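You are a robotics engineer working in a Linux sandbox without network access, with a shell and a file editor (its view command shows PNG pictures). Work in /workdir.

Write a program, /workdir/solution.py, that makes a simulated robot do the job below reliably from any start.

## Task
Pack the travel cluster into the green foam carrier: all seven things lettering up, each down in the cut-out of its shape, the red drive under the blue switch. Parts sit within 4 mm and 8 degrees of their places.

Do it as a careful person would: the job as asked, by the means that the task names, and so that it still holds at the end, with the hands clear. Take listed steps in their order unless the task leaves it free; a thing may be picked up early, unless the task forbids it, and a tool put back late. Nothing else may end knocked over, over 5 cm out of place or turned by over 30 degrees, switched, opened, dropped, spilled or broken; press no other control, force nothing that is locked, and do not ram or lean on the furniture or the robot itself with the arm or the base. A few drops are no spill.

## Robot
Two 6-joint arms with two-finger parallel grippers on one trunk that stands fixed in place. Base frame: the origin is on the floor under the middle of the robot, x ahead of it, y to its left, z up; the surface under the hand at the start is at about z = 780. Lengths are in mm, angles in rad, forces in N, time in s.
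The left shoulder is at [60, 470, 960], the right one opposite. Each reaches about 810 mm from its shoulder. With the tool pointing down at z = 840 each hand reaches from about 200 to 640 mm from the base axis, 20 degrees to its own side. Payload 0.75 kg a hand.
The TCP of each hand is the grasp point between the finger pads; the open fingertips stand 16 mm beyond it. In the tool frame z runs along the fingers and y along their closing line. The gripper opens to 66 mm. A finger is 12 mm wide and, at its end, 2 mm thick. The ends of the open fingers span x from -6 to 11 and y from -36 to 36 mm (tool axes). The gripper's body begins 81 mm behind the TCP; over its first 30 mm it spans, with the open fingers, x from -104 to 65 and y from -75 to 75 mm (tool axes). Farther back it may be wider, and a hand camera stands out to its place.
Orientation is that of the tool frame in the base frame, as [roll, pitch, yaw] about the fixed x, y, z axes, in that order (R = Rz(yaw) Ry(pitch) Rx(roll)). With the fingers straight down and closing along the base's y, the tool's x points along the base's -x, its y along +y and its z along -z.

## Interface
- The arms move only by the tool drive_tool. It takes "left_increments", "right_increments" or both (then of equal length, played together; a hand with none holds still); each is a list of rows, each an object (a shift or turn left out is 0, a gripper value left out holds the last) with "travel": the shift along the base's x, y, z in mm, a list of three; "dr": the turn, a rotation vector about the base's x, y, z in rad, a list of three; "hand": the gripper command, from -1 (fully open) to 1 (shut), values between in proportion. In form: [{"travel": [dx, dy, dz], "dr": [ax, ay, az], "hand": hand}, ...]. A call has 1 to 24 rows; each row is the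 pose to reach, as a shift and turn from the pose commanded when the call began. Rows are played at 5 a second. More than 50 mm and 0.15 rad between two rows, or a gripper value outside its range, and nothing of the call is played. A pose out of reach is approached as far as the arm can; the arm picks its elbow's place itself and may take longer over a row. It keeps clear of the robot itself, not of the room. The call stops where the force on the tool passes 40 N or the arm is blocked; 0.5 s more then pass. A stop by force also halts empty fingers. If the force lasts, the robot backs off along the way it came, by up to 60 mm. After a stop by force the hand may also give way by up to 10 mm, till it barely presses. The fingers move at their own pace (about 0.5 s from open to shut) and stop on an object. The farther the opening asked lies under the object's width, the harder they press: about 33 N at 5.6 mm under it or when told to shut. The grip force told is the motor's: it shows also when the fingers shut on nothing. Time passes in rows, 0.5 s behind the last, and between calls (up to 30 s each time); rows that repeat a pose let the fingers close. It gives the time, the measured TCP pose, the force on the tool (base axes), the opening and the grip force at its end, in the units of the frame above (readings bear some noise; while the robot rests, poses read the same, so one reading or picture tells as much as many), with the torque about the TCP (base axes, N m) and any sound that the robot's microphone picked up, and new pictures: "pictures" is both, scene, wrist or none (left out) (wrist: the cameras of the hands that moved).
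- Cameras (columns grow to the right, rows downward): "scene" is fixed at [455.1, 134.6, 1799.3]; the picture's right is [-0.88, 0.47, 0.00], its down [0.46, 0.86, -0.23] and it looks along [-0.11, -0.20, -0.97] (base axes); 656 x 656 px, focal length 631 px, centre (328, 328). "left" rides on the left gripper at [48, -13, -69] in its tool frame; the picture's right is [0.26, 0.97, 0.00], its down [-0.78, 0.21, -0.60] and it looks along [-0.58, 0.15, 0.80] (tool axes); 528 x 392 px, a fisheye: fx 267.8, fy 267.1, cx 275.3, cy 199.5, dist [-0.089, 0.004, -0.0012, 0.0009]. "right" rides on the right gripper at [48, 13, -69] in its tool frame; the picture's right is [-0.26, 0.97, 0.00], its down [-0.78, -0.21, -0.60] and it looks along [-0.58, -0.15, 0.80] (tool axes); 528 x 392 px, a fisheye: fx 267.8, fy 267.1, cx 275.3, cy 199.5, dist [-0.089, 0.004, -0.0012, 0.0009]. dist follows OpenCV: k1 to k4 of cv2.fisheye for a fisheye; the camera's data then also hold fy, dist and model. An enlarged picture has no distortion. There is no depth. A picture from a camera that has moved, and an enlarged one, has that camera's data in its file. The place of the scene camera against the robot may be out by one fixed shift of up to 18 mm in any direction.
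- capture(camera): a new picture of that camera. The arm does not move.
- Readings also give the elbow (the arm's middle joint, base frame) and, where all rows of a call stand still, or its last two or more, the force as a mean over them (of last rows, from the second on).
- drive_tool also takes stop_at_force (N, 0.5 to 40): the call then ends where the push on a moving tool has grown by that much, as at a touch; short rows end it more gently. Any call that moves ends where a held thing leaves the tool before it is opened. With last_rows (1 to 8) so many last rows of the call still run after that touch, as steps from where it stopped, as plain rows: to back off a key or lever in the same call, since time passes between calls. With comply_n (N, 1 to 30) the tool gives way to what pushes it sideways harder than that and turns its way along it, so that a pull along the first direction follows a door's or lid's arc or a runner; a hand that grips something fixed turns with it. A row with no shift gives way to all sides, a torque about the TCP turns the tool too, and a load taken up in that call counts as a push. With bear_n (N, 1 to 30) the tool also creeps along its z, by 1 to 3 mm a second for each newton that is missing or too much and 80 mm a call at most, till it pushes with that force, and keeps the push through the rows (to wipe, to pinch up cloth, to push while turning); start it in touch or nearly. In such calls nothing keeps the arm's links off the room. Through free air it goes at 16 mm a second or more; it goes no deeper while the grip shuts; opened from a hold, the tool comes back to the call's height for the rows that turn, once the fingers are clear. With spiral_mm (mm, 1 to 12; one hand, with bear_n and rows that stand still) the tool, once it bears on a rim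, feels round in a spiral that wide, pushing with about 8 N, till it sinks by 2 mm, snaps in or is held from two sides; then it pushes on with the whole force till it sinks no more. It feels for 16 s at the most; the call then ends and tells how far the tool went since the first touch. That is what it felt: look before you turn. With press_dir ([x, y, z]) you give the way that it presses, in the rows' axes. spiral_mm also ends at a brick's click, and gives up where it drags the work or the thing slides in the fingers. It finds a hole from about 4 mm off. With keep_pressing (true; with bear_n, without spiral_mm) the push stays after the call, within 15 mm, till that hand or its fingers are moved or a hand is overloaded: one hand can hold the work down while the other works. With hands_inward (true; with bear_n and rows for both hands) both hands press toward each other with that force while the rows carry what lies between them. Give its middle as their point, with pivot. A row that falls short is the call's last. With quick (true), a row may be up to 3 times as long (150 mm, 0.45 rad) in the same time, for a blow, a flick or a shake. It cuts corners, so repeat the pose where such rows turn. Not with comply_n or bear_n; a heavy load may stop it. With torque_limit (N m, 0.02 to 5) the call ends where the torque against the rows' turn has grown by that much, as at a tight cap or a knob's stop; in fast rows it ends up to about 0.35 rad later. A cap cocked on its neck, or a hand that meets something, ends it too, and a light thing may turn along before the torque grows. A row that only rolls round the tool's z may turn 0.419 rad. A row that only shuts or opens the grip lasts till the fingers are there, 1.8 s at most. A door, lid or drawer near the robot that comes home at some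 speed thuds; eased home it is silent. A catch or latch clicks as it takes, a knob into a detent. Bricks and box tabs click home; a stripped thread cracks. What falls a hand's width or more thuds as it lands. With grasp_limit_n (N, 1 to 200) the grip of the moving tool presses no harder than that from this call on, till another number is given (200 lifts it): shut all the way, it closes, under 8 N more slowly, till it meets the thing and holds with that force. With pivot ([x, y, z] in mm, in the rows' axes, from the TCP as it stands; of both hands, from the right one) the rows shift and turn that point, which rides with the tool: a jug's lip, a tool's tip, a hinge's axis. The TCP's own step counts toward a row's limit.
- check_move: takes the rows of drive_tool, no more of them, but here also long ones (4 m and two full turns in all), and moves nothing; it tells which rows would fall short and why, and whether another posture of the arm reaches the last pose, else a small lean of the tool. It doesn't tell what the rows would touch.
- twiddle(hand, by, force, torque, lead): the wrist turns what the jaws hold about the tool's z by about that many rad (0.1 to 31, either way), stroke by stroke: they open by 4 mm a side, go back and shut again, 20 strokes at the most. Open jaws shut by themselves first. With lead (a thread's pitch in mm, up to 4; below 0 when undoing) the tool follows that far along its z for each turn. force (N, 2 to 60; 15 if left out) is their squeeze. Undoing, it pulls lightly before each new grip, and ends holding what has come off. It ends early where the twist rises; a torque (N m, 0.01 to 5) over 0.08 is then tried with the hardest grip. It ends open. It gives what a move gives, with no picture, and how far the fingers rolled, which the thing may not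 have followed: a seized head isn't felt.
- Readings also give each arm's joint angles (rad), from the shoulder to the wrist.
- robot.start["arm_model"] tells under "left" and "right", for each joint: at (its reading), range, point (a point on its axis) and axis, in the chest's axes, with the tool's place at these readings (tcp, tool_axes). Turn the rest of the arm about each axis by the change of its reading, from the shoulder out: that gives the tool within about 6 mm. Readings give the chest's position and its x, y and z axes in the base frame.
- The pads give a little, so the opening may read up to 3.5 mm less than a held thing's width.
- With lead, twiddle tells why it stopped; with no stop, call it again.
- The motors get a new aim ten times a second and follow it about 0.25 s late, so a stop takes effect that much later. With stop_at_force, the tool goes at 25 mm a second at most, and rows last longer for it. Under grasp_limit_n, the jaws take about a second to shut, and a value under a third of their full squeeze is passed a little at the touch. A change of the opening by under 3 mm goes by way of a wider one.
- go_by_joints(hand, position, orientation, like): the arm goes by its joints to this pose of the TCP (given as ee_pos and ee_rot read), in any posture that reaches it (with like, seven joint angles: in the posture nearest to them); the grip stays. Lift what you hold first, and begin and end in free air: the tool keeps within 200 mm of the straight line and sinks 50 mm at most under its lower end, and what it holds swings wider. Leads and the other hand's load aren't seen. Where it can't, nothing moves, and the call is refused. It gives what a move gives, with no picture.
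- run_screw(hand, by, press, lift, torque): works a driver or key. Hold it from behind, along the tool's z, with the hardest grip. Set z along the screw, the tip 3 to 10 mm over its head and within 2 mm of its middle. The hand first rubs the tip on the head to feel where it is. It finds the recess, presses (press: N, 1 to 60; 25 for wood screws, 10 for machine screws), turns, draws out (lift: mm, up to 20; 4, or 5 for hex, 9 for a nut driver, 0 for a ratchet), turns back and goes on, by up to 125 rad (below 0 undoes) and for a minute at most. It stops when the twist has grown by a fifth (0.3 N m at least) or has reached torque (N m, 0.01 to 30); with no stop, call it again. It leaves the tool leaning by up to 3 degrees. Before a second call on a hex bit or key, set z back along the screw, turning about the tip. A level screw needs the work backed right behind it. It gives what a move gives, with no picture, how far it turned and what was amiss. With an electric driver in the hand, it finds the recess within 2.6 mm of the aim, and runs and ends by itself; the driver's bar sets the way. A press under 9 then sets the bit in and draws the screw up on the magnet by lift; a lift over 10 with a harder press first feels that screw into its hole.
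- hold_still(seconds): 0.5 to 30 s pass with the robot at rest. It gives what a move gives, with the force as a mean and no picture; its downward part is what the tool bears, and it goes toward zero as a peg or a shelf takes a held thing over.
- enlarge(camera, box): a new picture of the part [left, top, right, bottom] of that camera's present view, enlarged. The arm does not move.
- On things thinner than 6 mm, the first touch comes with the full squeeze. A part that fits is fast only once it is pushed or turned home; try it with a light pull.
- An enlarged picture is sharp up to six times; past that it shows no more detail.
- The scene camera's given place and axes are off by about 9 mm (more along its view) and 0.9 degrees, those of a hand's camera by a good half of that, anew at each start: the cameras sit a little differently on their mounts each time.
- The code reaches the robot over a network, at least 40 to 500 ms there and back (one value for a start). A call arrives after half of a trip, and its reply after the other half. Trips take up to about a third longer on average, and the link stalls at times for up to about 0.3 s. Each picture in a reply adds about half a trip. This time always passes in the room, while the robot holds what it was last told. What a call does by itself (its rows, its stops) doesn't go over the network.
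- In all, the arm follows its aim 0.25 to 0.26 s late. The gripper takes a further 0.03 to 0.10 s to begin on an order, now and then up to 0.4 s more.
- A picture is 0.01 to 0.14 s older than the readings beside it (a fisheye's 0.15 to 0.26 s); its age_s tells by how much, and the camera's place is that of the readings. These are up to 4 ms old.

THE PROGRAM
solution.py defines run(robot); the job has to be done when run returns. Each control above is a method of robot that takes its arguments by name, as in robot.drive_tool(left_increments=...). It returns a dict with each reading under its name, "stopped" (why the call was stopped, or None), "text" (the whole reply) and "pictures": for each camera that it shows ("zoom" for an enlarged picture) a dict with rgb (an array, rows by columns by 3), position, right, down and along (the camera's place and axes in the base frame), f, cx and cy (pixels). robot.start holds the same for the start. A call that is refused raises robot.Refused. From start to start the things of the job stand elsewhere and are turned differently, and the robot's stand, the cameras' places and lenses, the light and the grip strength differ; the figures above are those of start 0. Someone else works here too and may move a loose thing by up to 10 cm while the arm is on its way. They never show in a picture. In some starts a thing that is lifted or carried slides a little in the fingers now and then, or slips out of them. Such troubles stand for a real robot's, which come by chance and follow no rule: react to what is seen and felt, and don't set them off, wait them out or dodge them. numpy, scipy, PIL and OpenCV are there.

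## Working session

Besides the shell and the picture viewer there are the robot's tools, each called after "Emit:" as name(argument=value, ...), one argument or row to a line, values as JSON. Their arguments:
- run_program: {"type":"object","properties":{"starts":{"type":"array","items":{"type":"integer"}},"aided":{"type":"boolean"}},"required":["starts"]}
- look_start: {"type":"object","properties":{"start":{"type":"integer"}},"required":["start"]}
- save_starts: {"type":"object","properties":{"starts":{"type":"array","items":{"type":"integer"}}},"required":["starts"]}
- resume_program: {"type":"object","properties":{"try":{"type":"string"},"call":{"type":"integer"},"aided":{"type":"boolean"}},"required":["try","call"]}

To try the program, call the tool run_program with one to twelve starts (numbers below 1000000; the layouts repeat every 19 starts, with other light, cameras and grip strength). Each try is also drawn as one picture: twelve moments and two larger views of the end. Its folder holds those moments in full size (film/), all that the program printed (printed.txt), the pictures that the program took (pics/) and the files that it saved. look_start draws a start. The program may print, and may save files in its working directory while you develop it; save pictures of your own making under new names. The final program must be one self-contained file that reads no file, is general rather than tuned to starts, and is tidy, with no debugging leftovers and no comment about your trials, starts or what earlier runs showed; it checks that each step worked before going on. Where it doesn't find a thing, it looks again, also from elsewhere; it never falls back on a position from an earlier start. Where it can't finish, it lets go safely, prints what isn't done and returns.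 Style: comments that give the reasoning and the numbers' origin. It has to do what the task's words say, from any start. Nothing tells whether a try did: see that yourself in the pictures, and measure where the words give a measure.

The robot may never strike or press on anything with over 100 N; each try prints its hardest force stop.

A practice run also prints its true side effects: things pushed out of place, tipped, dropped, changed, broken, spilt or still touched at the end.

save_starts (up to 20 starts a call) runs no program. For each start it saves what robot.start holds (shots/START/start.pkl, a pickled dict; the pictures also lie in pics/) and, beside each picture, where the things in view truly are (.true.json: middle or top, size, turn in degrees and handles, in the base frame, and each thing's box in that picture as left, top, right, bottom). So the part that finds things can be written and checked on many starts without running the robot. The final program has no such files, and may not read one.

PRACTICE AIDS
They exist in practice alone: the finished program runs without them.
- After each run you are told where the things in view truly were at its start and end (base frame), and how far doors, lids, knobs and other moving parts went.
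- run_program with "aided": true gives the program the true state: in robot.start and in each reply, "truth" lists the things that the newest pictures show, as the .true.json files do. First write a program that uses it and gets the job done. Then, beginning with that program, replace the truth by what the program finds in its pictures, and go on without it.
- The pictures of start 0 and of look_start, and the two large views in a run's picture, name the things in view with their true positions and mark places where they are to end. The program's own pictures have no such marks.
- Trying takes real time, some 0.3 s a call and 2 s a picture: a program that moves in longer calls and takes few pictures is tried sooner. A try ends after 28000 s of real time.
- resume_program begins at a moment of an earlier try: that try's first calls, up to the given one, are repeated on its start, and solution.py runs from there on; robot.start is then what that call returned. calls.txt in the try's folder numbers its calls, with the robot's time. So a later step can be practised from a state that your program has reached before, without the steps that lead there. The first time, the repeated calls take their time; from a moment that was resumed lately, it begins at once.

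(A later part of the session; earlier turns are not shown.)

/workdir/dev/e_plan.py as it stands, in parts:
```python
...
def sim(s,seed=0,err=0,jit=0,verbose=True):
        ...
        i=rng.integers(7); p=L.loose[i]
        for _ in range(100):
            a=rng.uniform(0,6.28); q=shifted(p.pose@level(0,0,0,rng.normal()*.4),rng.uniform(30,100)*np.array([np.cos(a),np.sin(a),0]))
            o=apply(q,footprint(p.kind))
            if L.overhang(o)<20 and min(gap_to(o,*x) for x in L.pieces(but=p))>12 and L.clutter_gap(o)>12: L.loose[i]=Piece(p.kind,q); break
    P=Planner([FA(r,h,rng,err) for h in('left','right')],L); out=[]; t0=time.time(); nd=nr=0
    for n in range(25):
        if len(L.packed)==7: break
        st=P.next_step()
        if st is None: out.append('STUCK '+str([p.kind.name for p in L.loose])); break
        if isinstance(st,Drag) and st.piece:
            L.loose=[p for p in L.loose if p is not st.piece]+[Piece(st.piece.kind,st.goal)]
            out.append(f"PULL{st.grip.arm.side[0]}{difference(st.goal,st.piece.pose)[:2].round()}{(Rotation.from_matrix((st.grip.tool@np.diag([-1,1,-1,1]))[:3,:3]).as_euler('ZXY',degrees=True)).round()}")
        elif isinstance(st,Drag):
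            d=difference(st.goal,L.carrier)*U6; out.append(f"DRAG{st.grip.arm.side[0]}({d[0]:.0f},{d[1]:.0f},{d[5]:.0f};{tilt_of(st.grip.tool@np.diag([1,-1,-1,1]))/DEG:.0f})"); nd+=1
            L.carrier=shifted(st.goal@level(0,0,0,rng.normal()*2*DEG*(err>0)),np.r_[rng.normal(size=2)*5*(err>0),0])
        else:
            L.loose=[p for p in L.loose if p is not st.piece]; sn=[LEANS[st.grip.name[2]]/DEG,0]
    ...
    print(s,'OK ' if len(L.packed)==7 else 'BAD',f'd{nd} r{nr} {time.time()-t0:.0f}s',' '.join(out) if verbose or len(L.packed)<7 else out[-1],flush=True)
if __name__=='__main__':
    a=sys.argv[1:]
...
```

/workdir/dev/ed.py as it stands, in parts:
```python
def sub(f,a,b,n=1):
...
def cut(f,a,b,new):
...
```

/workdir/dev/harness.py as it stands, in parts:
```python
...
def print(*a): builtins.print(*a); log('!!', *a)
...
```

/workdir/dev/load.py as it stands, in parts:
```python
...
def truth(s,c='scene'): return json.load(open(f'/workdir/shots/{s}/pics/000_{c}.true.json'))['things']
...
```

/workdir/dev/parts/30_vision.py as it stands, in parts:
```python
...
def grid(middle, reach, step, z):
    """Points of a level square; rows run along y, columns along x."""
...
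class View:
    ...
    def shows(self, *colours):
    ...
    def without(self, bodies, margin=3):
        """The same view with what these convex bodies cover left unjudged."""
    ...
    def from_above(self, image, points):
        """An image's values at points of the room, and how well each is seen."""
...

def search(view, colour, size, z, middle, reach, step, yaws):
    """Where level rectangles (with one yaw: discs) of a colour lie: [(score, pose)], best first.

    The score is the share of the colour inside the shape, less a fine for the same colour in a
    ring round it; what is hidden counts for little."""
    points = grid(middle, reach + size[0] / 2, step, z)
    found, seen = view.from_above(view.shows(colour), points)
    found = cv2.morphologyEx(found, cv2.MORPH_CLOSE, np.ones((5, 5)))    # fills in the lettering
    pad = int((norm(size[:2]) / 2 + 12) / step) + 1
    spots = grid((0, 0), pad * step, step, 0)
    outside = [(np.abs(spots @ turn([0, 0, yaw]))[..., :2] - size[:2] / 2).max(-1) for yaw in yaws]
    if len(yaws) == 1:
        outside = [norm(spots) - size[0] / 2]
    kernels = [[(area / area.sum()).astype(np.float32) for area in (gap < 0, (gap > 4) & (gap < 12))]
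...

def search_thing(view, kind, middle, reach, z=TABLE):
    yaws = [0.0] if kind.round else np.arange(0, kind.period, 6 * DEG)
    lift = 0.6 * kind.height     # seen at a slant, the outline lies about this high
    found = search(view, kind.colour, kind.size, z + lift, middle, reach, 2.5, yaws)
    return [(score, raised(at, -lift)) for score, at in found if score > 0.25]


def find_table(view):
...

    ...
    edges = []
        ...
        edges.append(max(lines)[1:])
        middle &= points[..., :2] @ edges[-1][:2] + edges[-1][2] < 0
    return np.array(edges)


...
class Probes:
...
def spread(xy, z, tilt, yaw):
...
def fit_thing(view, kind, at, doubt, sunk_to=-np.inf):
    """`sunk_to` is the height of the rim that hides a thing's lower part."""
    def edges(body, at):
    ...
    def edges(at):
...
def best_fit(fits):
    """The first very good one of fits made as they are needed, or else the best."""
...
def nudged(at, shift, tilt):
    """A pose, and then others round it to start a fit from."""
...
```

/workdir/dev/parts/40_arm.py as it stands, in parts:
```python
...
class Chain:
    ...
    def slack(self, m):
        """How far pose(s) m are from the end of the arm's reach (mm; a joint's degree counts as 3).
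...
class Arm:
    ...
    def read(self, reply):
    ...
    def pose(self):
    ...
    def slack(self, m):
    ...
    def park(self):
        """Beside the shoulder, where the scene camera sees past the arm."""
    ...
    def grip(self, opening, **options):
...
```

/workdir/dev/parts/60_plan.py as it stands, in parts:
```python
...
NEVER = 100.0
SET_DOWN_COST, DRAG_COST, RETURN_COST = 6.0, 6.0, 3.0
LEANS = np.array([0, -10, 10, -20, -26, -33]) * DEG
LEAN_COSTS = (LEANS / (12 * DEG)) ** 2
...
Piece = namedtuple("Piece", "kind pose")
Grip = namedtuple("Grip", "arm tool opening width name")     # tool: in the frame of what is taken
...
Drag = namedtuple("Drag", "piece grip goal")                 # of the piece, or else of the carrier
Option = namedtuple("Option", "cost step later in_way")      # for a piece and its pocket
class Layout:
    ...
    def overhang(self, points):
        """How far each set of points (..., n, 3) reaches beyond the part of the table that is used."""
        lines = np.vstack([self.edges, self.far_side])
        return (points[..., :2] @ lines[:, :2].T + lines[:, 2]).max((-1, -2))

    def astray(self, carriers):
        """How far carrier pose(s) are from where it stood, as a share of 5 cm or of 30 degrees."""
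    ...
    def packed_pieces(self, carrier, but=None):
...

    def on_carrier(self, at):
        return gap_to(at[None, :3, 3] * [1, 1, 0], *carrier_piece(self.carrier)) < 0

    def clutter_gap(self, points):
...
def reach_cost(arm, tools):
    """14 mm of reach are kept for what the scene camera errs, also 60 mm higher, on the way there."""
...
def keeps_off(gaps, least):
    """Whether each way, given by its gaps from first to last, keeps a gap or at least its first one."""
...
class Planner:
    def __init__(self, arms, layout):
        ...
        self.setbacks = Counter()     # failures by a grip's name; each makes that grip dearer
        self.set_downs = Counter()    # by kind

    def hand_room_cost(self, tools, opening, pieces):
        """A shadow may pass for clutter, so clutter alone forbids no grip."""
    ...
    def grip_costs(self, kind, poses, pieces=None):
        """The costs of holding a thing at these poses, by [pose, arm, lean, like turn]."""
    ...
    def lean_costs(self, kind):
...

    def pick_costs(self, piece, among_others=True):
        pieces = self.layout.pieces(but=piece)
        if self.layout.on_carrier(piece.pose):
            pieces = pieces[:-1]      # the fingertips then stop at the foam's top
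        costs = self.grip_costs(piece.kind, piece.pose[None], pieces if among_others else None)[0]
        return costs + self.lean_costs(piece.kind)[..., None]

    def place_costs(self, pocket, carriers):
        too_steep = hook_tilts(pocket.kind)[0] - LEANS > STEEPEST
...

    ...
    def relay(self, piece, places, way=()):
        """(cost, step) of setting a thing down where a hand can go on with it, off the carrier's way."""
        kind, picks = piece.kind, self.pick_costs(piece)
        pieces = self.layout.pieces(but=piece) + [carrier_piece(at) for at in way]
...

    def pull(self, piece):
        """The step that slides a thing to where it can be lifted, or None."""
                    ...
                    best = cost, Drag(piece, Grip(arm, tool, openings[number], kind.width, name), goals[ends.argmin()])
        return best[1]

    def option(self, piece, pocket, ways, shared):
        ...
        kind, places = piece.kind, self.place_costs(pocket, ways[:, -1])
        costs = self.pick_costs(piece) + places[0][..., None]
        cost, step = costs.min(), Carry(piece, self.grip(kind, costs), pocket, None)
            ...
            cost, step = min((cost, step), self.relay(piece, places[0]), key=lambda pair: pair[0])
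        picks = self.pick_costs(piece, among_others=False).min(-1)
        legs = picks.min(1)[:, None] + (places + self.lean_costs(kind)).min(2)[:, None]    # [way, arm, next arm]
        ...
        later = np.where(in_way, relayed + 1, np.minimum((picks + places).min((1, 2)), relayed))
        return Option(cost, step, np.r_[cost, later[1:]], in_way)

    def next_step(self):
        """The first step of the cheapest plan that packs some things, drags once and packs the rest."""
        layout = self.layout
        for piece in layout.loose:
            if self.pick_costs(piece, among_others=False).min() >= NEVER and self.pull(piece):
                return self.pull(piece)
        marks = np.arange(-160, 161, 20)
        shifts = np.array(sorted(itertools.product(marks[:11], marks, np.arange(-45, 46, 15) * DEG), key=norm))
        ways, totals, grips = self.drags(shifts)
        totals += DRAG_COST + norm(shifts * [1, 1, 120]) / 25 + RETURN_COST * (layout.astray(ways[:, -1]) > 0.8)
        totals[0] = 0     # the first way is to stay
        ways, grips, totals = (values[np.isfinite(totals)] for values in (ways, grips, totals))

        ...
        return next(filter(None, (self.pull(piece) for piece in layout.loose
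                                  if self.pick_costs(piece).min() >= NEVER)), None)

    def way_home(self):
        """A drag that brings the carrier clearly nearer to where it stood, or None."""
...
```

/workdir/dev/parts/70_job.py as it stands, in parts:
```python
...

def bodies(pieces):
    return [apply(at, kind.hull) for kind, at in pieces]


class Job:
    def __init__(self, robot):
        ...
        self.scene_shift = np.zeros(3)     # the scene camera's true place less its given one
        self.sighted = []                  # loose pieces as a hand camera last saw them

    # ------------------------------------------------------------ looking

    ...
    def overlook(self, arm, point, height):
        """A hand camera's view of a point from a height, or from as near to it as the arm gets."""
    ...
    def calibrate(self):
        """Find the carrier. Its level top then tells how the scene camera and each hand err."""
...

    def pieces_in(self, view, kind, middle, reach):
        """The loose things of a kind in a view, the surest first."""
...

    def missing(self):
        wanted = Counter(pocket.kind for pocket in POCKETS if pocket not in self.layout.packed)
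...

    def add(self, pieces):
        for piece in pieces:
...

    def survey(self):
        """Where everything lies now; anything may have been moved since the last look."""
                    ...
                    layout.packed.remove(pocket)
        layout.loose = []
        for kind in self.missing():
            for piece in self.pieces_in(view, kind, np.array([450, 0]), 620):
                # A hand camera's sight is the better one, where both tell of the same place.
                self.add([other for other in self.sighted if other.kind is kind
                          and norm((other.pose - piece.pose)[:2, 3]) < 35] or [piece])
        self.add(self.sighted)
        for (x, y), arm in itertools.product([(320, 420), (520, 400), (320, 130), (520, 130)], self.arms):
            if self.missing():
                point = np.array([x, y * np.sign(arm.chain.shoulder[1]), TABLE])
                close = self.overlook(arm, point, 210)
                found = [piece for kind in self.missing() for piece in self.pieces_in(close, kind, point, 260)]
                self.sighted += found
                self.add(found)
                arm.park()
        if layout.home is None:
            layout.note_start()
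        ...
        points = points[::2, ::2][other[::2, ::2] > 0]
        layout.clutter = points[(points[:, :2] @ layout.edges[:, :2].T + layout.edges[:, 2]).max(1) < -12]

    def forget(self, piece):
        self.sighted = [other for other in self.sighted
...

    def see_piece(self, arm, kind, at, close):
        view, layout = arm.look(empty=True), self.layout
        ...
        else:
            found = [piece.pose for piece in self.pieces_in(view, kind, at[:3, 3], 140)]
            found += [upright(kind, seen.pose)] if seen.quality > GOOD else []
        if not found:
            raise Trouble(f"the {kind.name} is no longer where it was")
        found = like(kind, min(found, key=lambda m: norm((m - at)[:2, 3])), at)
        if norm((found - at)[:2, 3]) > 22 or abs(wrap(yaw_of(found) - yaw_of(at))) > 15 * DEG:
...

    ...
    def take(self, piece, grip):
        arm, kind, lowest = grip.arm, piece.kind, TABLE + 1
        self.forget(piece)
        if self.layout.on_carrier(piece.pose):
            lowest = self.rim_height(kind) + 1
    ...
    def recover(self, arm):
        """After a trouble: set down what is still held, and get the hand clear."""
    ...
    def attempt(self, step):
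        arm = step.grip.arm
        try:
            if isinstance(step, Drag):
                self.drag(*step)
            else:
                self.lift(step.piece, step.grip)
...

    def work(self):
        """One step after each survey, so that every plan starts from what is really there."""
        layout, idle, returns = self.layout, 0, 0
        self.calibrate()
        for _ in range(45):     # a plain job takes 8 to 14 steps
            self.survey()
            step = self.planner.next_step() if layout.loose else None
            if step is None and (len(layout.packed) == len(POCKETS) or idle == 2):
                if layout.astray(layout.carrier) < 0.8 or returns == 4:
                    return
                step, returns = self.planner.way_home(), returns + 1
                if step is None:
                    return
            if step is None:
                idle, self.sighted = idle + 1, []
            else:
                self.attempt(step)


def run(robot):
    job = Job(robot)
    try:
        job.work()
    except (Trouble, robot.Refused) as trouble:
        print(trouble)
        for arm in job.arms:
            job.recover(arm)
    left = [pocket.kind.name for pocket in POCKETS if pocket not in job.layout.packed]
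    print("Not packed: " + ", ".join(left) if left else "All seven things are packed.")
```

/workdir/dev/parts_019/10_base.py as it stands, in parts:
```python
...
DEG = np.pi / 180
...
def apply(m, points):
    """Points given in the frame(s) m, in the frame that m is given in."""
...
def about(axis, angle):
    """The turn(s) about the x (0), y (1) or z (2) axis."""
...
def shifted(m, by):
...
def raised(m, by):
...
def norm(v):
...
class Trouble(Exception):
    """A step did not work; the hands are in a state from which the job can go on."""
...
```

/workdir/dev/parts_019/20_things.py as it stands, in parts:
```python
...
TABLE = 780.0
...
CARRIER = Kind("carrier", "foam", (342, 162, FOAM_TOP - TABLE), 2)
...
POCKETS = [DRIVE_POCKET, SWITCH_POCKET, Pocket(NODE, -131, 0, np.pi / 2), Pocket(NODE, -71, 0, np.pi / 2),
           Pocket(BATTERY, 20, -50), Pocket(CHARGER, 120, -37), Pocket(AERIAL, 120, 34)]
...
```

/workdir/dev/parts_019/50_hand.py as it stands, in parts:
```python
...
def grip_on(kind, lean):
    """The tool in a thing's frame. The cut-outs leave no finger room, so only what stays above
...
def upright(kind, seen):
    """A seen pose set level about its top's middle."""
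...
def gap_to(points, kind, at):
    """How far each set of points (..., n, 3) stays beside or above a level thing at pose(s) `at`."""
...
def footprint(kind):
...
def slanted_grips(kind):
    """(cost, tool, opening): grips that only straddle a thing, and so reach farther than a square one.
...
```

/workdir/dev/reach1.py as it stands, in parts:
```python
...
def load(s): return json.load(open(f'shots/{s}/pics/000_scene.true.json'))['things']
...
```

View /tmp/a.png

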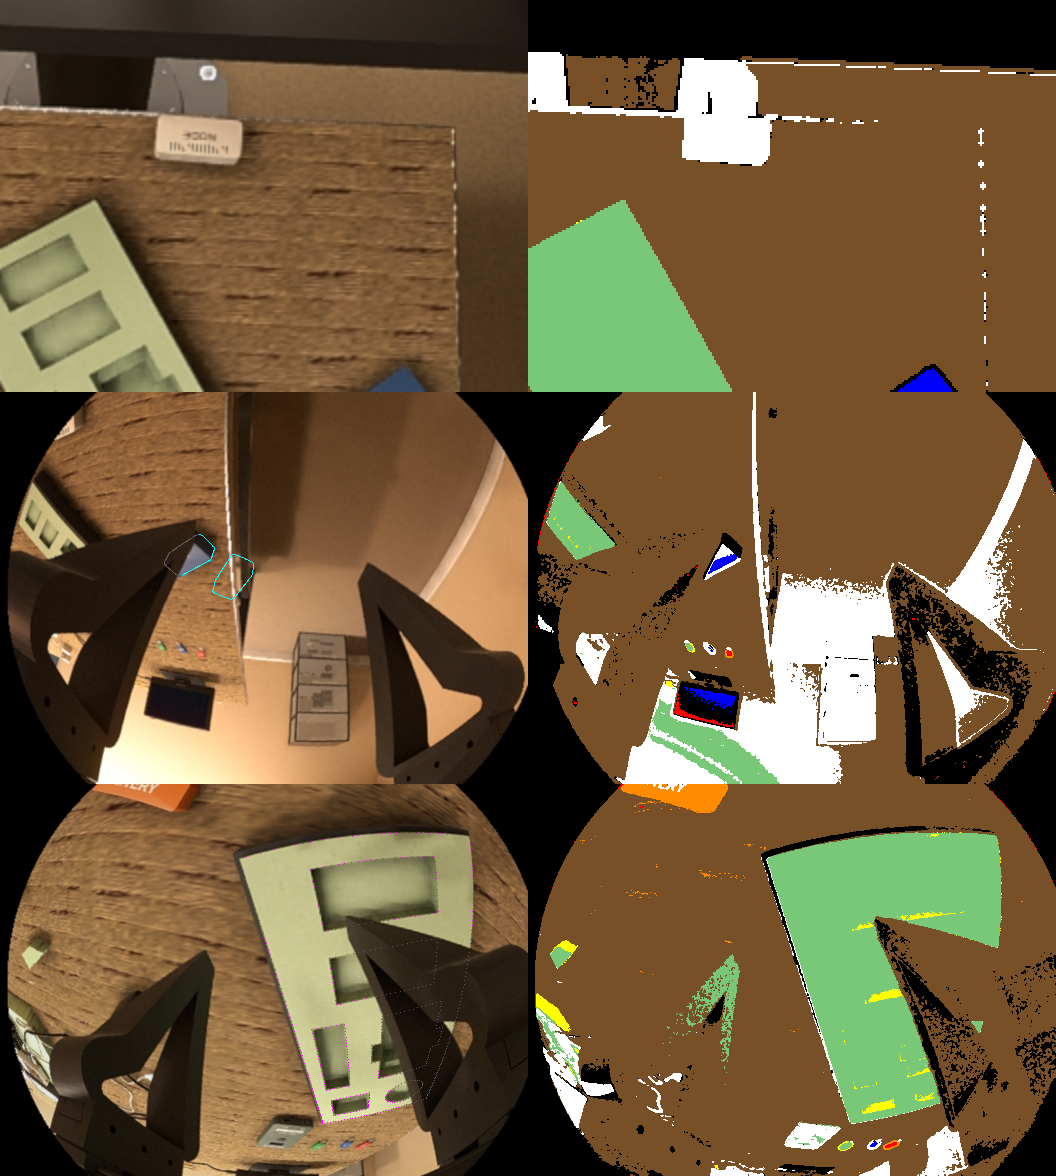

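```bash
cd /workdir/dev; cp -r parts parts_021; cat ed.py; cat > /tmp/e.py <<'E'
exec(open('/workdir/dev/ed.py').read())
sub(V,'''def search(view, colour, size, z, middle, reach, step, yaws):''','''def beyond(points, lines):
    """How far each point lies outside the region within lines given as rows (x, y, offset)."""
    return (points[..., :2] @ lines[:, :2].T + lines[:, 2]).max(-1, initial=-np.inf)


def search(view, colour, size, z, middle, reach, step, yaws, edges=np.zeros((0, 3))):''')
sub(V,'''    ring round it; what is hidden counts for little."""
    points = grid(middle, reach + size[0] / 2, step, z)
    found, seen = view.from_above(view.shows(colour), points)
''','''    ring round it; what is hidden, or beyond the table's edges, counts for little."""
    points = grid(middle, reach + size[0] / 2, step, z)
    found, seen = (image * (beyond(points, edges) < 0) for image in view.from_above(view.shows(colour), points))
''')
sub(V,'''def search_thing(view, kind, middle, reach, z=TABLE):''','''def search_thing(view, kind, middle, reach, edges):''')
sub(V,'''kind.size, z + lift, middle, reach, 2.5, yaws)''','''kind.size, TABLE + lift, middle, reach, 2.5, yaws, edges)''')
sub(V,'''        middle &= points[..., :2] @ edges[-1][:2] + edges[-1][2] < 0
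''','''        middle &= beyond(points, np.array(edges)) < 0
''')
sub(P,'''        lines = np.vstack([self.edges, self.far_side])
        return (points[..., :2] @ lines[:, :2].T + lines[:, 2]).max((-1, -2))
''','''        return beyond(points, np.vstack([self.edges, self.far_side])).max(-1)
''')
sub(P,'''        self.set_downs = Counter()    # by kind
''','''        self.set_downs = Counter()    # by kind
        self.drags_in_row = 0         # each doubles the cost of the next, so that they cannot go on for ever
''')
sub(P,'''    def pick_costs(self, piece, among_others=True):
        pieces = self.layout.pieces(but=piece)
        if self.layout.on_carrier(piece.pose):
            pieces = pieces[:-1]      # the fingertips then stop at the foam's top
        costs = self.grip_costs(piece.kind, piece.pose[None], pieces if among_others else None)[0]
        return costs + self.lean_costs(piece.kind)[..., None]
''','''    def pick_costs(self, piece, among_others=True, with_carrier=True):
        pieces = self.layout.pieces(but=piece)
        if not with_carrier:
            pieces = pieces[:len(self.layout.loose) - 1]
        elif self.layout.on_carrier(piece.pose):
            pieces = pieces[:-1]      # the fingertips then stop at the foam's top
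        costs = self.grip_costs(piece.kind, piece.pose[None], pieces if among_others else None)[0]
        return costs + self.lean_costs(piece.kind)[..., None]
''')
sub(P,'''        return Option(cost, step, np.r_[cost, later[1:]], in_way)
''','''        if self.pick_costs(piece, with_carrier=False).min() < NEVER:     # else it waits for a neighbour to go
            later[0] = cost
        return Option(cost, step, later, in_way)
''')
sub(P,'''        totals += DRAG_COST + norm(shifts * [1, 1, 120]) / 25 + RETURN_COST * (layout.astray(ways[:, -1]) > 0.8)
''','''        totals += DRAG_COST * 2 ** self.drags_in_row + norm(shifts * [1, 1, 120]) / 25
        totals += RETURN_COST * (layout.astray(ways[:, -1]) > 0.8)
''')
cut(J,'''    def pieces_in(''','''    def missing(''','''    def pieces_in(self, view, kinds, middle, reach):
        """The loose things of some kinds in a view, the surest first."""
        layout, found = self.layout, []
        view = view.without(bodies(layout.packed_pieces(layout.carrier)))
        for kind in kinds:
            for score, at in search_thing(view, kind, middle, reach, layout.edges)[:6]:
                doubt = spread(8, 2, 1, 8) if view.bend is None else spread(10, 8, 3, 12)
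                if layout.on_carrier(at):     # it lies higher than the search took it to
                    ray = view.pose[:3, 3] - at[:3, 3]
                    at, doubt = shifted(at, ray * (CARRIER.height - 6) / ray[2]), spread(10, 8, 10, 12)
                near_arm = min(norm((at[:3, 3] - arm.chain.shoulder)[:2]) for arm in self.arms) < 790
                if near_arm and layout.overhang(at[None, :3, 3]) < (55 if view.bend is None else 110):
                    seen = best_fit(fit_thing(view, kind, start, doubt) for start in nudged(at, 8, 0)[:3])
                    if seen.quality > 0.5 and score + seen.share > 1.15:
                        found.append((score + seen.share, Piece(kind, upright(kind, seen.pose))))
        return [piece for _, piece in sorted(found, key=lambda pair: -pair[0])]

''')
cut(J,'''    def add(''','''    def survey(''','''    def add(self, piece):
        """Take a piece into the layout, unless none is missing or a surer one lies at that place."""
        taken = any(same_place(piece, other, 45) or gap_to(piece.pose[None, :3, 3], *other) < 8
                    for other in self.layout.loose)
        if self.missing()[piece.kind] and not taken:
            self.layout.loose.append(piece)
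            return True
        return False

''')
cut(J,'''        layout.loose = []
        for kind in self.missing():''','''        if layout.home is None:''','''        layout.loose = []
        for piece in self.pieces_in(view, self.missing(), np.array([450, 0]), 620):
            if not any(same_place(piece, other, 12) for other in self.mistaken):
                # A hand camera's sight is the better one, where both tell of the same place.
                self.add(next((other for other in self.sighted if same_place(piece, other, 35)), piece))
        for piece in self.sighted:
            self.add(piece)
        for (x, y), arm in itertools.product([(320, 130), (520, 130), (320, 400), (520, 400)], self.arms):
            if self.missing():
                point = np.array([x, y * np.sign(arm.chain.shoulder[1]), TABLE])
                close = self.overlook(arm, point, 210).without(bodies(layout.loose), 8)
                self.sighted += filter(self.add, self.pieces_in(close, self.missing(), point, 260))
                arm.park()
''')
sub(J,'''points[(points[:, :2] @ layout.edges[:, :2].T + layout.edges[:, 2]).max(1) < -12]''','''points[beyond(points, layout.edges) < -12]''')
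cut(J,'''    def forget(''','''    def see_piece(''','')
sub(J,'''        self.forget(piece)
''','''        self.sighted = [other for other in self.sighted if not same_place(piece, other, 45)]
''')
sub(J,'''self.pieces_in(view, kind, at[:3, 3], 140)''','''self.pieces_in(view, [kind], at[:3, 3], 140)''')
sub(J,'''        if not found:
            raise Trouble(f"the {kind.name} is no longer''','''        if not found:
            self.mistaken.append(Piece(kind, at))
            raise Trouble(f"the {kind.name} is no longer''')
sub(J,'''        self.sighted = []                  # loose pieces as a hand camera last saw them
''','''        self.sighted = []                  # loose pieces as a hand camera last saw them
        self.mistaken = []                 # those that a hand camera did not find at their places
''')
sub(J,'''def bodies(pieces):''','''def same_place(piece, other, within):
    return piece.kind is other.kind and norm((piece.pose - other.pose)[:2, 3]) < within


def bodies(pieces):''')
sub(J,'''        arm = step.grip.arm
        try:
            if isinstance(step, Drag):
''','''        arm = step.grip.arm
        self.planner.drags_in_row = self.planner.drags_in_row + 1 if step.piece is None else 0
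        try:
            if isinstance(step, Drag):
''')
cut(J,'''    def work(''','''def run(''','''    def work(self):
        """One step after each survey, so that every plan starts from what is really there."""
        layout, idle = self.layout, 0
        self.calibrate()
        for _ in range(40):     # a plain job takes 7 to 12 steps
            self.survey()
            step = self.planner.next_step() if layout.loose else None
            if step is not None:
                self.attempt(step)
            elif len(layout.packed) < len(POCKETS) and idle < 3:
                # Nothing can be done as things seem to lie: by turns, doubt the scene camera and the hands'.
                self.mistaken = [] if idle % 2 else self.mistaken + layout.loose
                self.sighted, self.planner.drags_in_row, idle = [], 0, idle + 1
            else:
                return

    def put_carrier_back(self):
        for _ in range(4):
            step = self.planner.way_home() if self.layout.astray(self.layout.carrier) > 0.8 else None
            if step is None:
                return
            self.attempt(step)
            self.survey()


''')
E
python3 /tmp/e.py
```

```text
def sub(f,a,b,n=1):
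    s=open(f).read(); assert s.count(a)>=1,(f,a); open(f,'w').write(s.replace(a,b) if n==0 else s.replace(a,b,n))
def cut(f,a,b,new):
    s=open(f).read(); i=s.index(a); j=s.index(b,i); open(f,'w').write(s[:i]+new+s[j:])
B,T,V,A,H,P,J=['parts/'+n+'.py' for n in ('10_base','20_things','30_vision','40_arm','50_hand','60_plan','70_job')]
```

```bash
cd /workdir/dev; cat > /tmp/e.py <<'E'
exec(open('/workdir/dev/ed.py').read())
cut(P,'''    def pick_costs(''','''    def place_costs(''','''    def pick_costs(self, piece, pieces=None):
        """By [arm, lean, like turn]; with no pieces to keep off, by reach alone."""
        return self.grip_costs(piece.kind, piece.pose[None], pieces)[0] + self.lean_costs(piece.kind)[..., None]

''')
sub(P,'''    def on_carrier(self, at):''','''    def neighbours(self, piece):
        """What a hand has to keep off as it takes a piece. On the carrier the fingertips stop at the foam."""
        return self.pieces(but=piece)[:-1 if self.on_carrier(piece.pose) else None]

    def on_carrier(self, at):''')
sub(P,'''kind, picks = piece.kind, self.pick_costs(piece)''','''kind, picks = piece.kind, self.pick_costs(piece, self.layout.neighbours(piece))''')
sub(P,'''costs = self.pick_costs(piece) + places''','''costs = self.pick_costs(piece, self.layout.neighbours(piece)) + places''')
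sub(P,'''self.pick_costs(piece, among_others=False)''','''self.pick_costs(piece)''',0)
sub(P,'''        if self.pick_costs(piece, with_carrier=False).min() < NEVER:     # else it waits for a neighbour to go
            later[0] = cost
''','''        if self.pick_costs(piece, [other for other in self.layout.loose if other is not piece]).min() < NEVER:
            later[0] = cost     # else it waits for a loose neighbour to go, which no drag helps with
''')
sub(P,'''                                  if self.pick_costs(piece).min() >= NEVER)), None)''','''                                  if self.pick_costs(piece, layout.neighbours(piece)).min() >= NEVER)), None)''')
s=open(J).read(); i=s.index('def run(robot)')
open(J,'w').write(s[:i]+'''def run(robot):
    job = Job(robot)
    layout = job.layout
    try:
        job.work()
        job.put_carrier_back()
    except (Trouble, robot.Refused) as trouble:
        print(trouble)
        for arm in job.arms:
            job.recover(arm)
    left = [pocket.kind.name for pocket in POCKETS if pocket not in layout.packed]
    print("Not packed: " + ", ".join(left) if left else "All seven things are packed.")
    if layout.home is not None and layout.astray(layout.carrier) > 1:
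        print("The carrier is not back where it stood.")
''')
E
python3 /tmp/e.py; grep -n "pick_costs" parts/*.py; sed -i 's/st=P.next_step()/st=P.next_step(); P.drags_in_row=P.drags_in_row+1 if st is not None and st.piece is None else 0/' e_plan.py; (timeout 560 python3 e_plan.py "range(0,10)" 1 2 1 > /tmp/p1.txt 2>&1 &  timeout 560 python3 e_plan.py "range(10,19)" 1 2 1 > /tmp/p2.txt 2>&1; wait); cat /tmp/p1.txt /tmp/p2.txt
```

```text
parts/60_plan.py:109:    def pick_costs(self, piece, pieces=None):
parts/60_plan.py:193:        kind, picks = piece.kind, self.pick_costs(piece, self.layout.neighbours(piece))
parts/60_plan.py:235:        costs = self.pick_costs(piece, self.layout.neighbours(piece)) + places[0][..., None]
parts/60_plan.py:239:        picks = self.pick_costs(piece).min(-1)
parts/60_plan.py:245:        if self.pick_costs(piece, [other for other in self.layout.loose if other is not piece]).min() < NEVER:
parts/60_plan.py:253:            if self.pick_costs(piece).min() >= NEVER and self.pull(piece):
parts/60_plan.py:297:                                  if self.pick_costs(piece, layout.neighbours(piece)).min() >= NEVER)), None)
0 OK  d1 r1 8s no:l0 ae:l-20 dr:r0>(322,-32) dr:l0 sw:l0 DRAGl(-20,-100,-15;20) ba:r-10 ch:r-26 no:r10 home(0.0)
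1 OK  d1 r2 10s no:l0 ba:l-20 no:l-10 dr:r0>(290,-48) dr:l0 sw:l0 ae:r-10>(450,-32) ae:l-20 DRAGl(-20,-140,-45;26) ch:r-10 home(0.0)
2 OK  d1 r3 11s no:l0 no:r-20 dr:r0>(322,-32) dr:l0 sw:l0 ba:r0>(290,-80) ba:l-10 ae:r-20>(370,-32) DRAGl(-20,20,0;0) ae:l-10 ch:l-26
3 OK  d2 r1 7s no:l0 ba:r0 ae:r0 DRAGl(-20,0,15;0) no:r-10 DRAGr(0,20,0;0) dr:r-10 sw:l-20 ch:r-33>(546,-208) ch:r0
4 OK  d1 r3 10s ae:l-10 DRAGl(-100,20,15;10) no:l-10 no:r-20 ch:r0>(338,16) ch:l0 ba:r0>(322,-64) ba:l-10 dr:r0>(338,-96) dr:l-20 sw:l0 home(0.1)
5 OK  d1 r1 7s ae:r-10 ba:l-20 DRAGr(-40,-80,-15;10) no:r-10 dr:r0 ch:r10 sw:l-26 no:l0>(290,144) no:r-26 home(0.0)
6 OK  d0 r2 9s dr:l0 sw:l0 no:l0 ba:l-10 no:l-26 ch:r0>(338,-16) ch:l0 ae:r0>(306,-32) ae:l0
7 OK  d1 r2 12s no:l0 no:r-10>(370,0) no:l0 DRAGl(-120,0,-45;0) ch:r0 ae:r-10 ba:r-10 dr:r0>(290,-80) dr:l10 sw:l0 home(0.7)
8 OK  d1 r1 6s ba:r0>(306,-32) ba:l0 DRAGl(-20,20,45;20) ae:r0 no:l-10 ch:r-10 no:l-20 dr:r-26 sw:l-10 home(1.2) home(0.7)
9 OK  d1 r2 9s no:l-10 no:r-10 dr:r0>(514,-320) DRAGr(-60,-120,-30;26) ba:r0 ch:r0 dr:r-10 ae:r-20 sw:l0>(290,112) sw:r-20 home(0.0)
10 OK  d1 r1 6s no:l0 ch:r-10 DRAGl(-20,-20,0;0) ae:r-10 ba:r-20 dr:r-26 sw:l0 no:r-20>(290,-128) no:l-20
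11 OK  d1 r1 7s no:r-10 no:l-26 DRAGr(-40,-100,-45;20) ch:r0 dr:r-10 ba:r0 ae:r-20 sw:l0>(338,48) sw:r-10 home(0.4)
12 OK  d1 r3 12s dr:l-26 sw:l-26 ch:r-10>(386,16) ch:l0 ba:r0>(370,-32) ba:l-10 DRAGl(-60,20,45;10) no:l-10 ae:r-33 no:r0>(402,-48) no:l-20 home(0.7)
13 OK  d0 r0 3s no:l0 ch:r0 ae:r0 ba:r-10 no:l-20 dr:r-20 sw:l-10
14 OK  d1 r3 12s ba:r0>(498,-336) DRAGl(-60,-160,30;20) dr:r0 ch:r0 ae:r0 no:r-10 ba:r-10 sw:l0>(338,48) sw:r-10 no:l0>(354,80) no:r-20 home(1.4) home(0.9) NOHOME
15 OK  d0 r1 4s no:l0 ba:r0 ch:r0 ae:r0 dr:r-10 no:r-26 sw:l0>(290,80) sw:r-10
16 OK  d1 r0 11s no:r-10 DRAGr(-80,-60,-30;10) ba:r0 no:r0 dr:r-20 sw:l-20 ch:r-26 ae:r-33 home(0.0)
17 BAD d1 r3 16s no:l0 DRAGl(-80,100,0;0) dr:l-10 sw:l0 ba:r0>(370,0) ba:l0 ae:r0>(354,-48) ae:l-10 ch:r0>(370,-80) ch:l-20 STUCK ['white node']
18 OK  d0 r1 7s no:r0 ba:r0 no:l10 dr:r-10 ch:r-20 ae:r-26 sw:l0>(338,96) sw:r-20
```

```bash
cd /workdir/dev; sed -i "s/out.append('STUCK '+str(\[p.kind.name for p in L.loose\]))/out.append('STUCK '+str([(p.kind.name,p.pose[:2,3].round(),round(yaw_of(p.pose)\/DEG),P.pick_costs(p).min().round(),P.pick_costs(p,L.neighbours(p)).min().round()) for p in L.loose])+str(L.carrier[:2,3].round()))/" e_plan.py; python3 e_plan.py "[17]" 1 2 1; python3 e_plan.py "[17]" 1 0 0; python3 - <<'E'
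exec(open('/workdir/dev/load.py').read())
for t in truth(17): print(t['name'],t.get('centre'),t.get('yaw'))
E
(timeout 500 sh -c 'for s in 2 3; do python3 e_plan.py "range(0,19)" $s 2 1 0; done' > /tmp/p1.txt 2>&1 &  timeout 500 sh -c 'for s in 4 5; do python3 e_plan.py "range(0,19)" $s 2 1 0; done' > /tmp/p2.txt 2>&1; wait); grep -h BAD /tmp/p1.txt /tmp/p2.txt; cat /tmp/p1.txt /tmp/p2.txt | wc -l;  cat /tmp/p1.txt /tmp/p2.txt | grep -E "NOHOME| d[3-9]"
```

```text
17 BAD d1 r3 17s no:l0 DRAGl(-80,100,0;0) dr:l-10 sw:l0 ba:r0>(370,0) ba:l0 ae:r0>(354,-48) ae:l-10 ch:r0>(370,-80) ch:l-20 STUCK [('white node', array([588., -15.]), 126, np.float64(116.0), np.float64(116.0))][490. 228.]
17 OK  d1 r4 15s PULLr[-90.  79.][150.  12.  30.] no:l0 DRAGl(-80,100,0;0) dr:l-10 sw:l0 ba:r0>(338,-16) ba:l0 ae:r0>(354,-48) ae:l-10 ch:r0>(370,-80) ch:l-20 no:l-33>(450,64) no:l0 home(0.0)
green foam carrier [572.0, 125.0, 797.0] 3.0
red pocket drive [378.0, -22.0, 788.0] -180.0
blue pocket switch [560.0, 397.0, 791.0] -106.0
white slim node [452.0, 397.0, 791.0] 25.0
white slim node [621.0, -96.0, 791.0] 116.0
orange battery [460.0, -149.0, 792.0] -127.0
black charger [555.0, -315.0, 794.0] 120.0
yellow puck aerial [429.0, -241.0, 791.0] 7.0
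foam wedge [606.0, -213.0, 789.0] -90.0
13 BAD d0 r0 6s no:l0 ch:r0 ae:r0 ba:r-10 dr:r-20 sw:l-10 STUCK [('white node', array([623.,  62.]), 90, np.float64(125.0), np.float64(125.0))][415.  55.]
13 BAD d0 r0 5s no:l0 ch:r0 ae:r-10 ba:r-20 dr:r-26 sw:l-10 STUCK [('white node', array([623.,  62.]), 90, np.float64(129.0), np.float64(129.0))][415.  55.]
76
11 OK  d1 r2 10s NOHOME
11 OK  d1 r1 9s NOHOME
14 OK  d1 r3 12s NOHOME
```

```bash
cd /workdir/dev; python3 e_plan.py "[13]" 1 0 0; grep -l . ../runs/*start{13,32,51,70}/log.txt 2>/dev/null | while read f; do echo $f; grep -E "^==|^!!|shift" $f | grep -vE "== pack" | cut -c1-200; done; cat > /tmp/d.py <<'E'
src=open('/workdir/dev/e_plan.py').read().split("if __name__")[0].replace("if st is None: out.append('STUCK","if st is None: dbg(P,L); out.append('STUCK")
exec(src)
def dbg(P,L):
    piece=L.loose[0]; kind,at=piece; others=L.pieces(but=piece)
    costs, tools, openings = (np.array(part) for part in zip(*slanted_grips(kind)))
    tools = kind.like_turns[:, None] @ tools
    for arm in P.arms:
        print(arm.side,'err',arm.turn_error/DEG,'best slack',arm.slack(raised(at@tools,60)).max(),arm.slack(at@tools).max(), 'square', arm.slack(raised(at@kind.like_turns[:,None]@np.array([grip_on(kind,l) for l in LEANS]),60)).max())
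        back = np.arctan2(*(arm.chain.shoulder - at[:3, 3])[1::-1])
        shifts = np.array([about(2, back + aside * DEG)[:, 0] * length for aside in range(-75, 76, 15) for length in (40, 60, 80, 100, 120)])
        steps = shifts[:, None] * np.linspace(0, 1, 5)[:, None]
        outlines = apply(at, footprint(kind)) + steps[:, :, None]
        gaps = np.min([gap_to(outlines, *other) for other in others] + [L.clutter_gap(outlines)], 0)
        goals = np.array([shifted(at, shift) for shift in shifts])
        ends = (P.grip_costs(kind, goals, others).min(-1) + LEAN_COSTS).min((1, 2)) + norm(shifts) / 30
        print(' ends',ends.min(), (ends+NEVER * ~(keeps_off(gaps, 15) & keeps_off(-L.overhang(outlines), 20))).min())
for sd in (2,3,4,5): sim(13,sd,2,1)
sim(17,1,2,1)
E
python3 /tmp/d.py
```

```text
13 OK  d0 r0 4s PULLl[-76.  93.][ -0. -12.  38.] no:l0 ch:r0 ae:r-10 no:l-10 ba:r-10 dr:r-20 sw:l-10
../runs/018_start51/log.txt
  shift [-19.5  -4.2   1.6] [(array([-3.4,  2.8,  3.8]), np.float64(-1.2), np.float64(0.98)), (array([ 1.8, -0.4, -1.3]), np.float64(1.1), np.float64(0.99))]
== drag white node [-75.1  93.6   0. ] left lean -38 t=66
!! the yellow aerial lies elsewhere than was planned for
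../runs/019_start70/log.txt
  shift [-7.3 -6.4 -3.7] [(array([-3.7,  2.4,  3.9]), np.float64(-0.9), np.float64(0.98)), (array([ 2. , -0.3, -1.2]), np.float64(1.7), np.float64(0.92))]
== drag white node [-75.2  93.5   0. ] left lean -38 t=34 cpu=4 mem=154
!! the right arm was stopped: stopped in row 9 (right hand): the held thing left the tool; the commanded pose is now the measured one
!! All seven things are packed.
left err [ 3.6   2.29 -0.65] best slack 57.736421194897446 44.19672814726576 square -25.883572551933185
 ends 5.1311721535299615 5.1311721535299615
right err [ 1.55  0.56 -1.11] best slack -18.563786246188783 -17.917538597312152 square -100.20660652629533
 ends 5.985610312026609 5.985610312026609
13 BAD d0 r0 6s no:l0 ch:r0 ae:r0 ba:r-10 dr:r-20 sw:l-10 STUCK [('white node', array([623.,  62.]), 90, np.float64(125.0), np.float64(125.0))][415.  55.]
13 OK  d0 r0 4s PULLl[-76.  93.][ -0. -12.  38.] no:l0 ch:r0 ae:r-10 no:l-10 ba:r-10 dr:r-26 sw:l-10
13 OK  d0 r0 3s PULLl[-76.  93.][ -0. -12.  38.] no:l0 ch:r0 ae:r-10 no:l-10 ba:r-10 dr:r-26 sw:l-10
left err [-1.57  1.5   3.27] best slack 56.4997533985063 45.65207182468068 square -35.590536329576025
 ends 5.253829002287097 5.253829002287097
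right err [ 0.55 -2.47 -1.92] best slack -27.558433189959146 -24.552891500208148 square -110.5363223949804
 ends 6.89779639133576 6.89779639133576
13 BAD d0 r0 6s no:l0 ch:r0 ae:r-10 ba:r-20 dr:r-26 sw:l-10 STUCK [('white node', array([623.,  62.]), 90, np.float64(129.0), np.float64(129.0))][415.  55.]
left err [1.16 0.73 0.59] best slack 46.14502672278843 42.19858771034206 square -1.2274606024573131
 ends 4.802297986493673 4.802297986493673
right err [ 0.06  1.09 -1.47] best slack 0.4624184370487683 -6.10761862389567 square -95.98063309901079
 ends 5.333377354199244 5.333377354199244
17 BAD d1 r3 17s no:l0 DRAGl(-80,100,0;0) dr:l-10 sw:l0 ba:r0>(370,0) ba:l0 ae:r0>(354,-48) ae:l-10 ch:r0>(370,-80) ch:l-20 STUCK [('white node', array([588., -15.]), 126, np.float64(116.0), np.float64(116.0))][490. 228.]
```

```bash
cd /workdir/dev; cat > /tmp/e.py <<'E'
exec(open('/workdir/dev/ed.py').read())
cut(P,'''            steps = shifts[:, None] * np.linspace(0, 1, 5)[:, None]
            outlines''','''        return best[1]''','''            ways = np.array([[shifted(at, shift * share) for share in np.linspace(0, 1, 5)] for shift in shifts])
            outlines = apply(ways, footprint(kind))
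            gaps = np.min([gap_to(outlines, *other) for other in others] + [self.layout.clutter_gap(outlines)], 0)
            ends = (self.grip_costs(kind, ways[:, -1], others).min(-1) + LEAN_COSTS).min((1, 2)) + norm(shifts) / 30
            ends += NEVER * ~(keeps_off(gaps, 15) & keeps_off(-self.layout.overhang(outlines), 20))
            starts = costs + reach_cost(arm, at @ tools)
            for like, number in list(zip(*np.unravel_index(np.argsort(starts, None), starts.shape)))[:40]:
                grip = Grip(arm, tools[like, number], openings[number], kind.width, (kind, arm.side, like, number))
                hands = ways[:, ::2] @ grip.tool
                sums = (costs[number] + ends + 5 * self.setbacks[grip.name] + reach_cost(arm, hands).max(1)
                        + self.hand_room_cost(hands, grip.opening, others).max(1))
                if sums.min() < best[0]:
                    best = sums.min(), Drag(piece, grip, ways[sums.argmin(), -1])
''')
sub(P,'''        for piece in layout.loose:
            if self.pick_costs(piece).min() >= NEVER and self.pull(piece):
                return self.pull(piece)
''','''        for piece in layout.loose:
            step = self.pick_costs(piece).min() >= NEVER and self.pull(piece)
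            if step:
                return step
''')
E
python3 /tmp/e.py; python3 /tmp/d.py; python3 e_plan.py "[13,17]" 1 0 0
```

```text
13 OK  d0 r0 4s PULLl[-41.  91.][20.  0. 38.] no:l0 ch:r0 ae:r0 ba:r-10 no:l-20 dr:r-20 sw:l-10
13 OK  d0 r0 4s PULLl[-41.  91.][20.  0. 38.] no:l0 ch:r0 ae:r-10 ba:r-10 no:l-20 dr:r-26 sw:l-10
13 OK  d0 r0 4s PULLl[-41.  91.][20. -6. 38.] no:l0 ch:r0 ae:r-10 ba:r-10 no:l-20 dr:r-26 sw:l-10
13 OK  d0 r0 4s PULLl[-41.  91.][20. -6. 38.] no:l0 ch:r0 ae:r-10 no:l-20 ba:r-20 dr:r-26 sw:l-10
17 OK  d1 r3 16s no:l0 DRAGl(-80,100,0;0) PULLl[-71.  37.][30.  0. 38.] dr:l-10 sw:l0 no:l-20 ba:r0>(370,0) ba:l0 ae:r0>(354,-48) ae:l-10 ch:r0>(370,-80) ch:l-20 home(0.0)
13 OK  d0 r0 4s PULLl[-41.  91.][20. -6. 38.] no:l0 ch:r0 ae:r-10 ba:r-10 no:l-20 dr:r-20 sw:l-10
17 OK  d1 r4 16s PULLr[-90.  79.][150.  12.  30.] no:l0 DRAGl(-80,100,0;0) dr:l-10 sw:l0 ba:r0>(338,-16) ba:l0 ae:r0>(354,-48) ae:l-10 ch:r0>(370,-80) ch:l-20 no:l-33>(450,64) no:l0 home(0.0)
```

```bash
cd /workdir/dev; ./mk.sh harness.py; cat mk.sh; wc -l ../solution.py
```

```text
1787 ../solution.py
#!/bin/bash
cd /workdir/dev; cat parts/[1-9]*.py "$@" > ../solution.py; python3 -m py_compile ../solution.py && wc -l ../solution.py
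1787 ../solution.py
```

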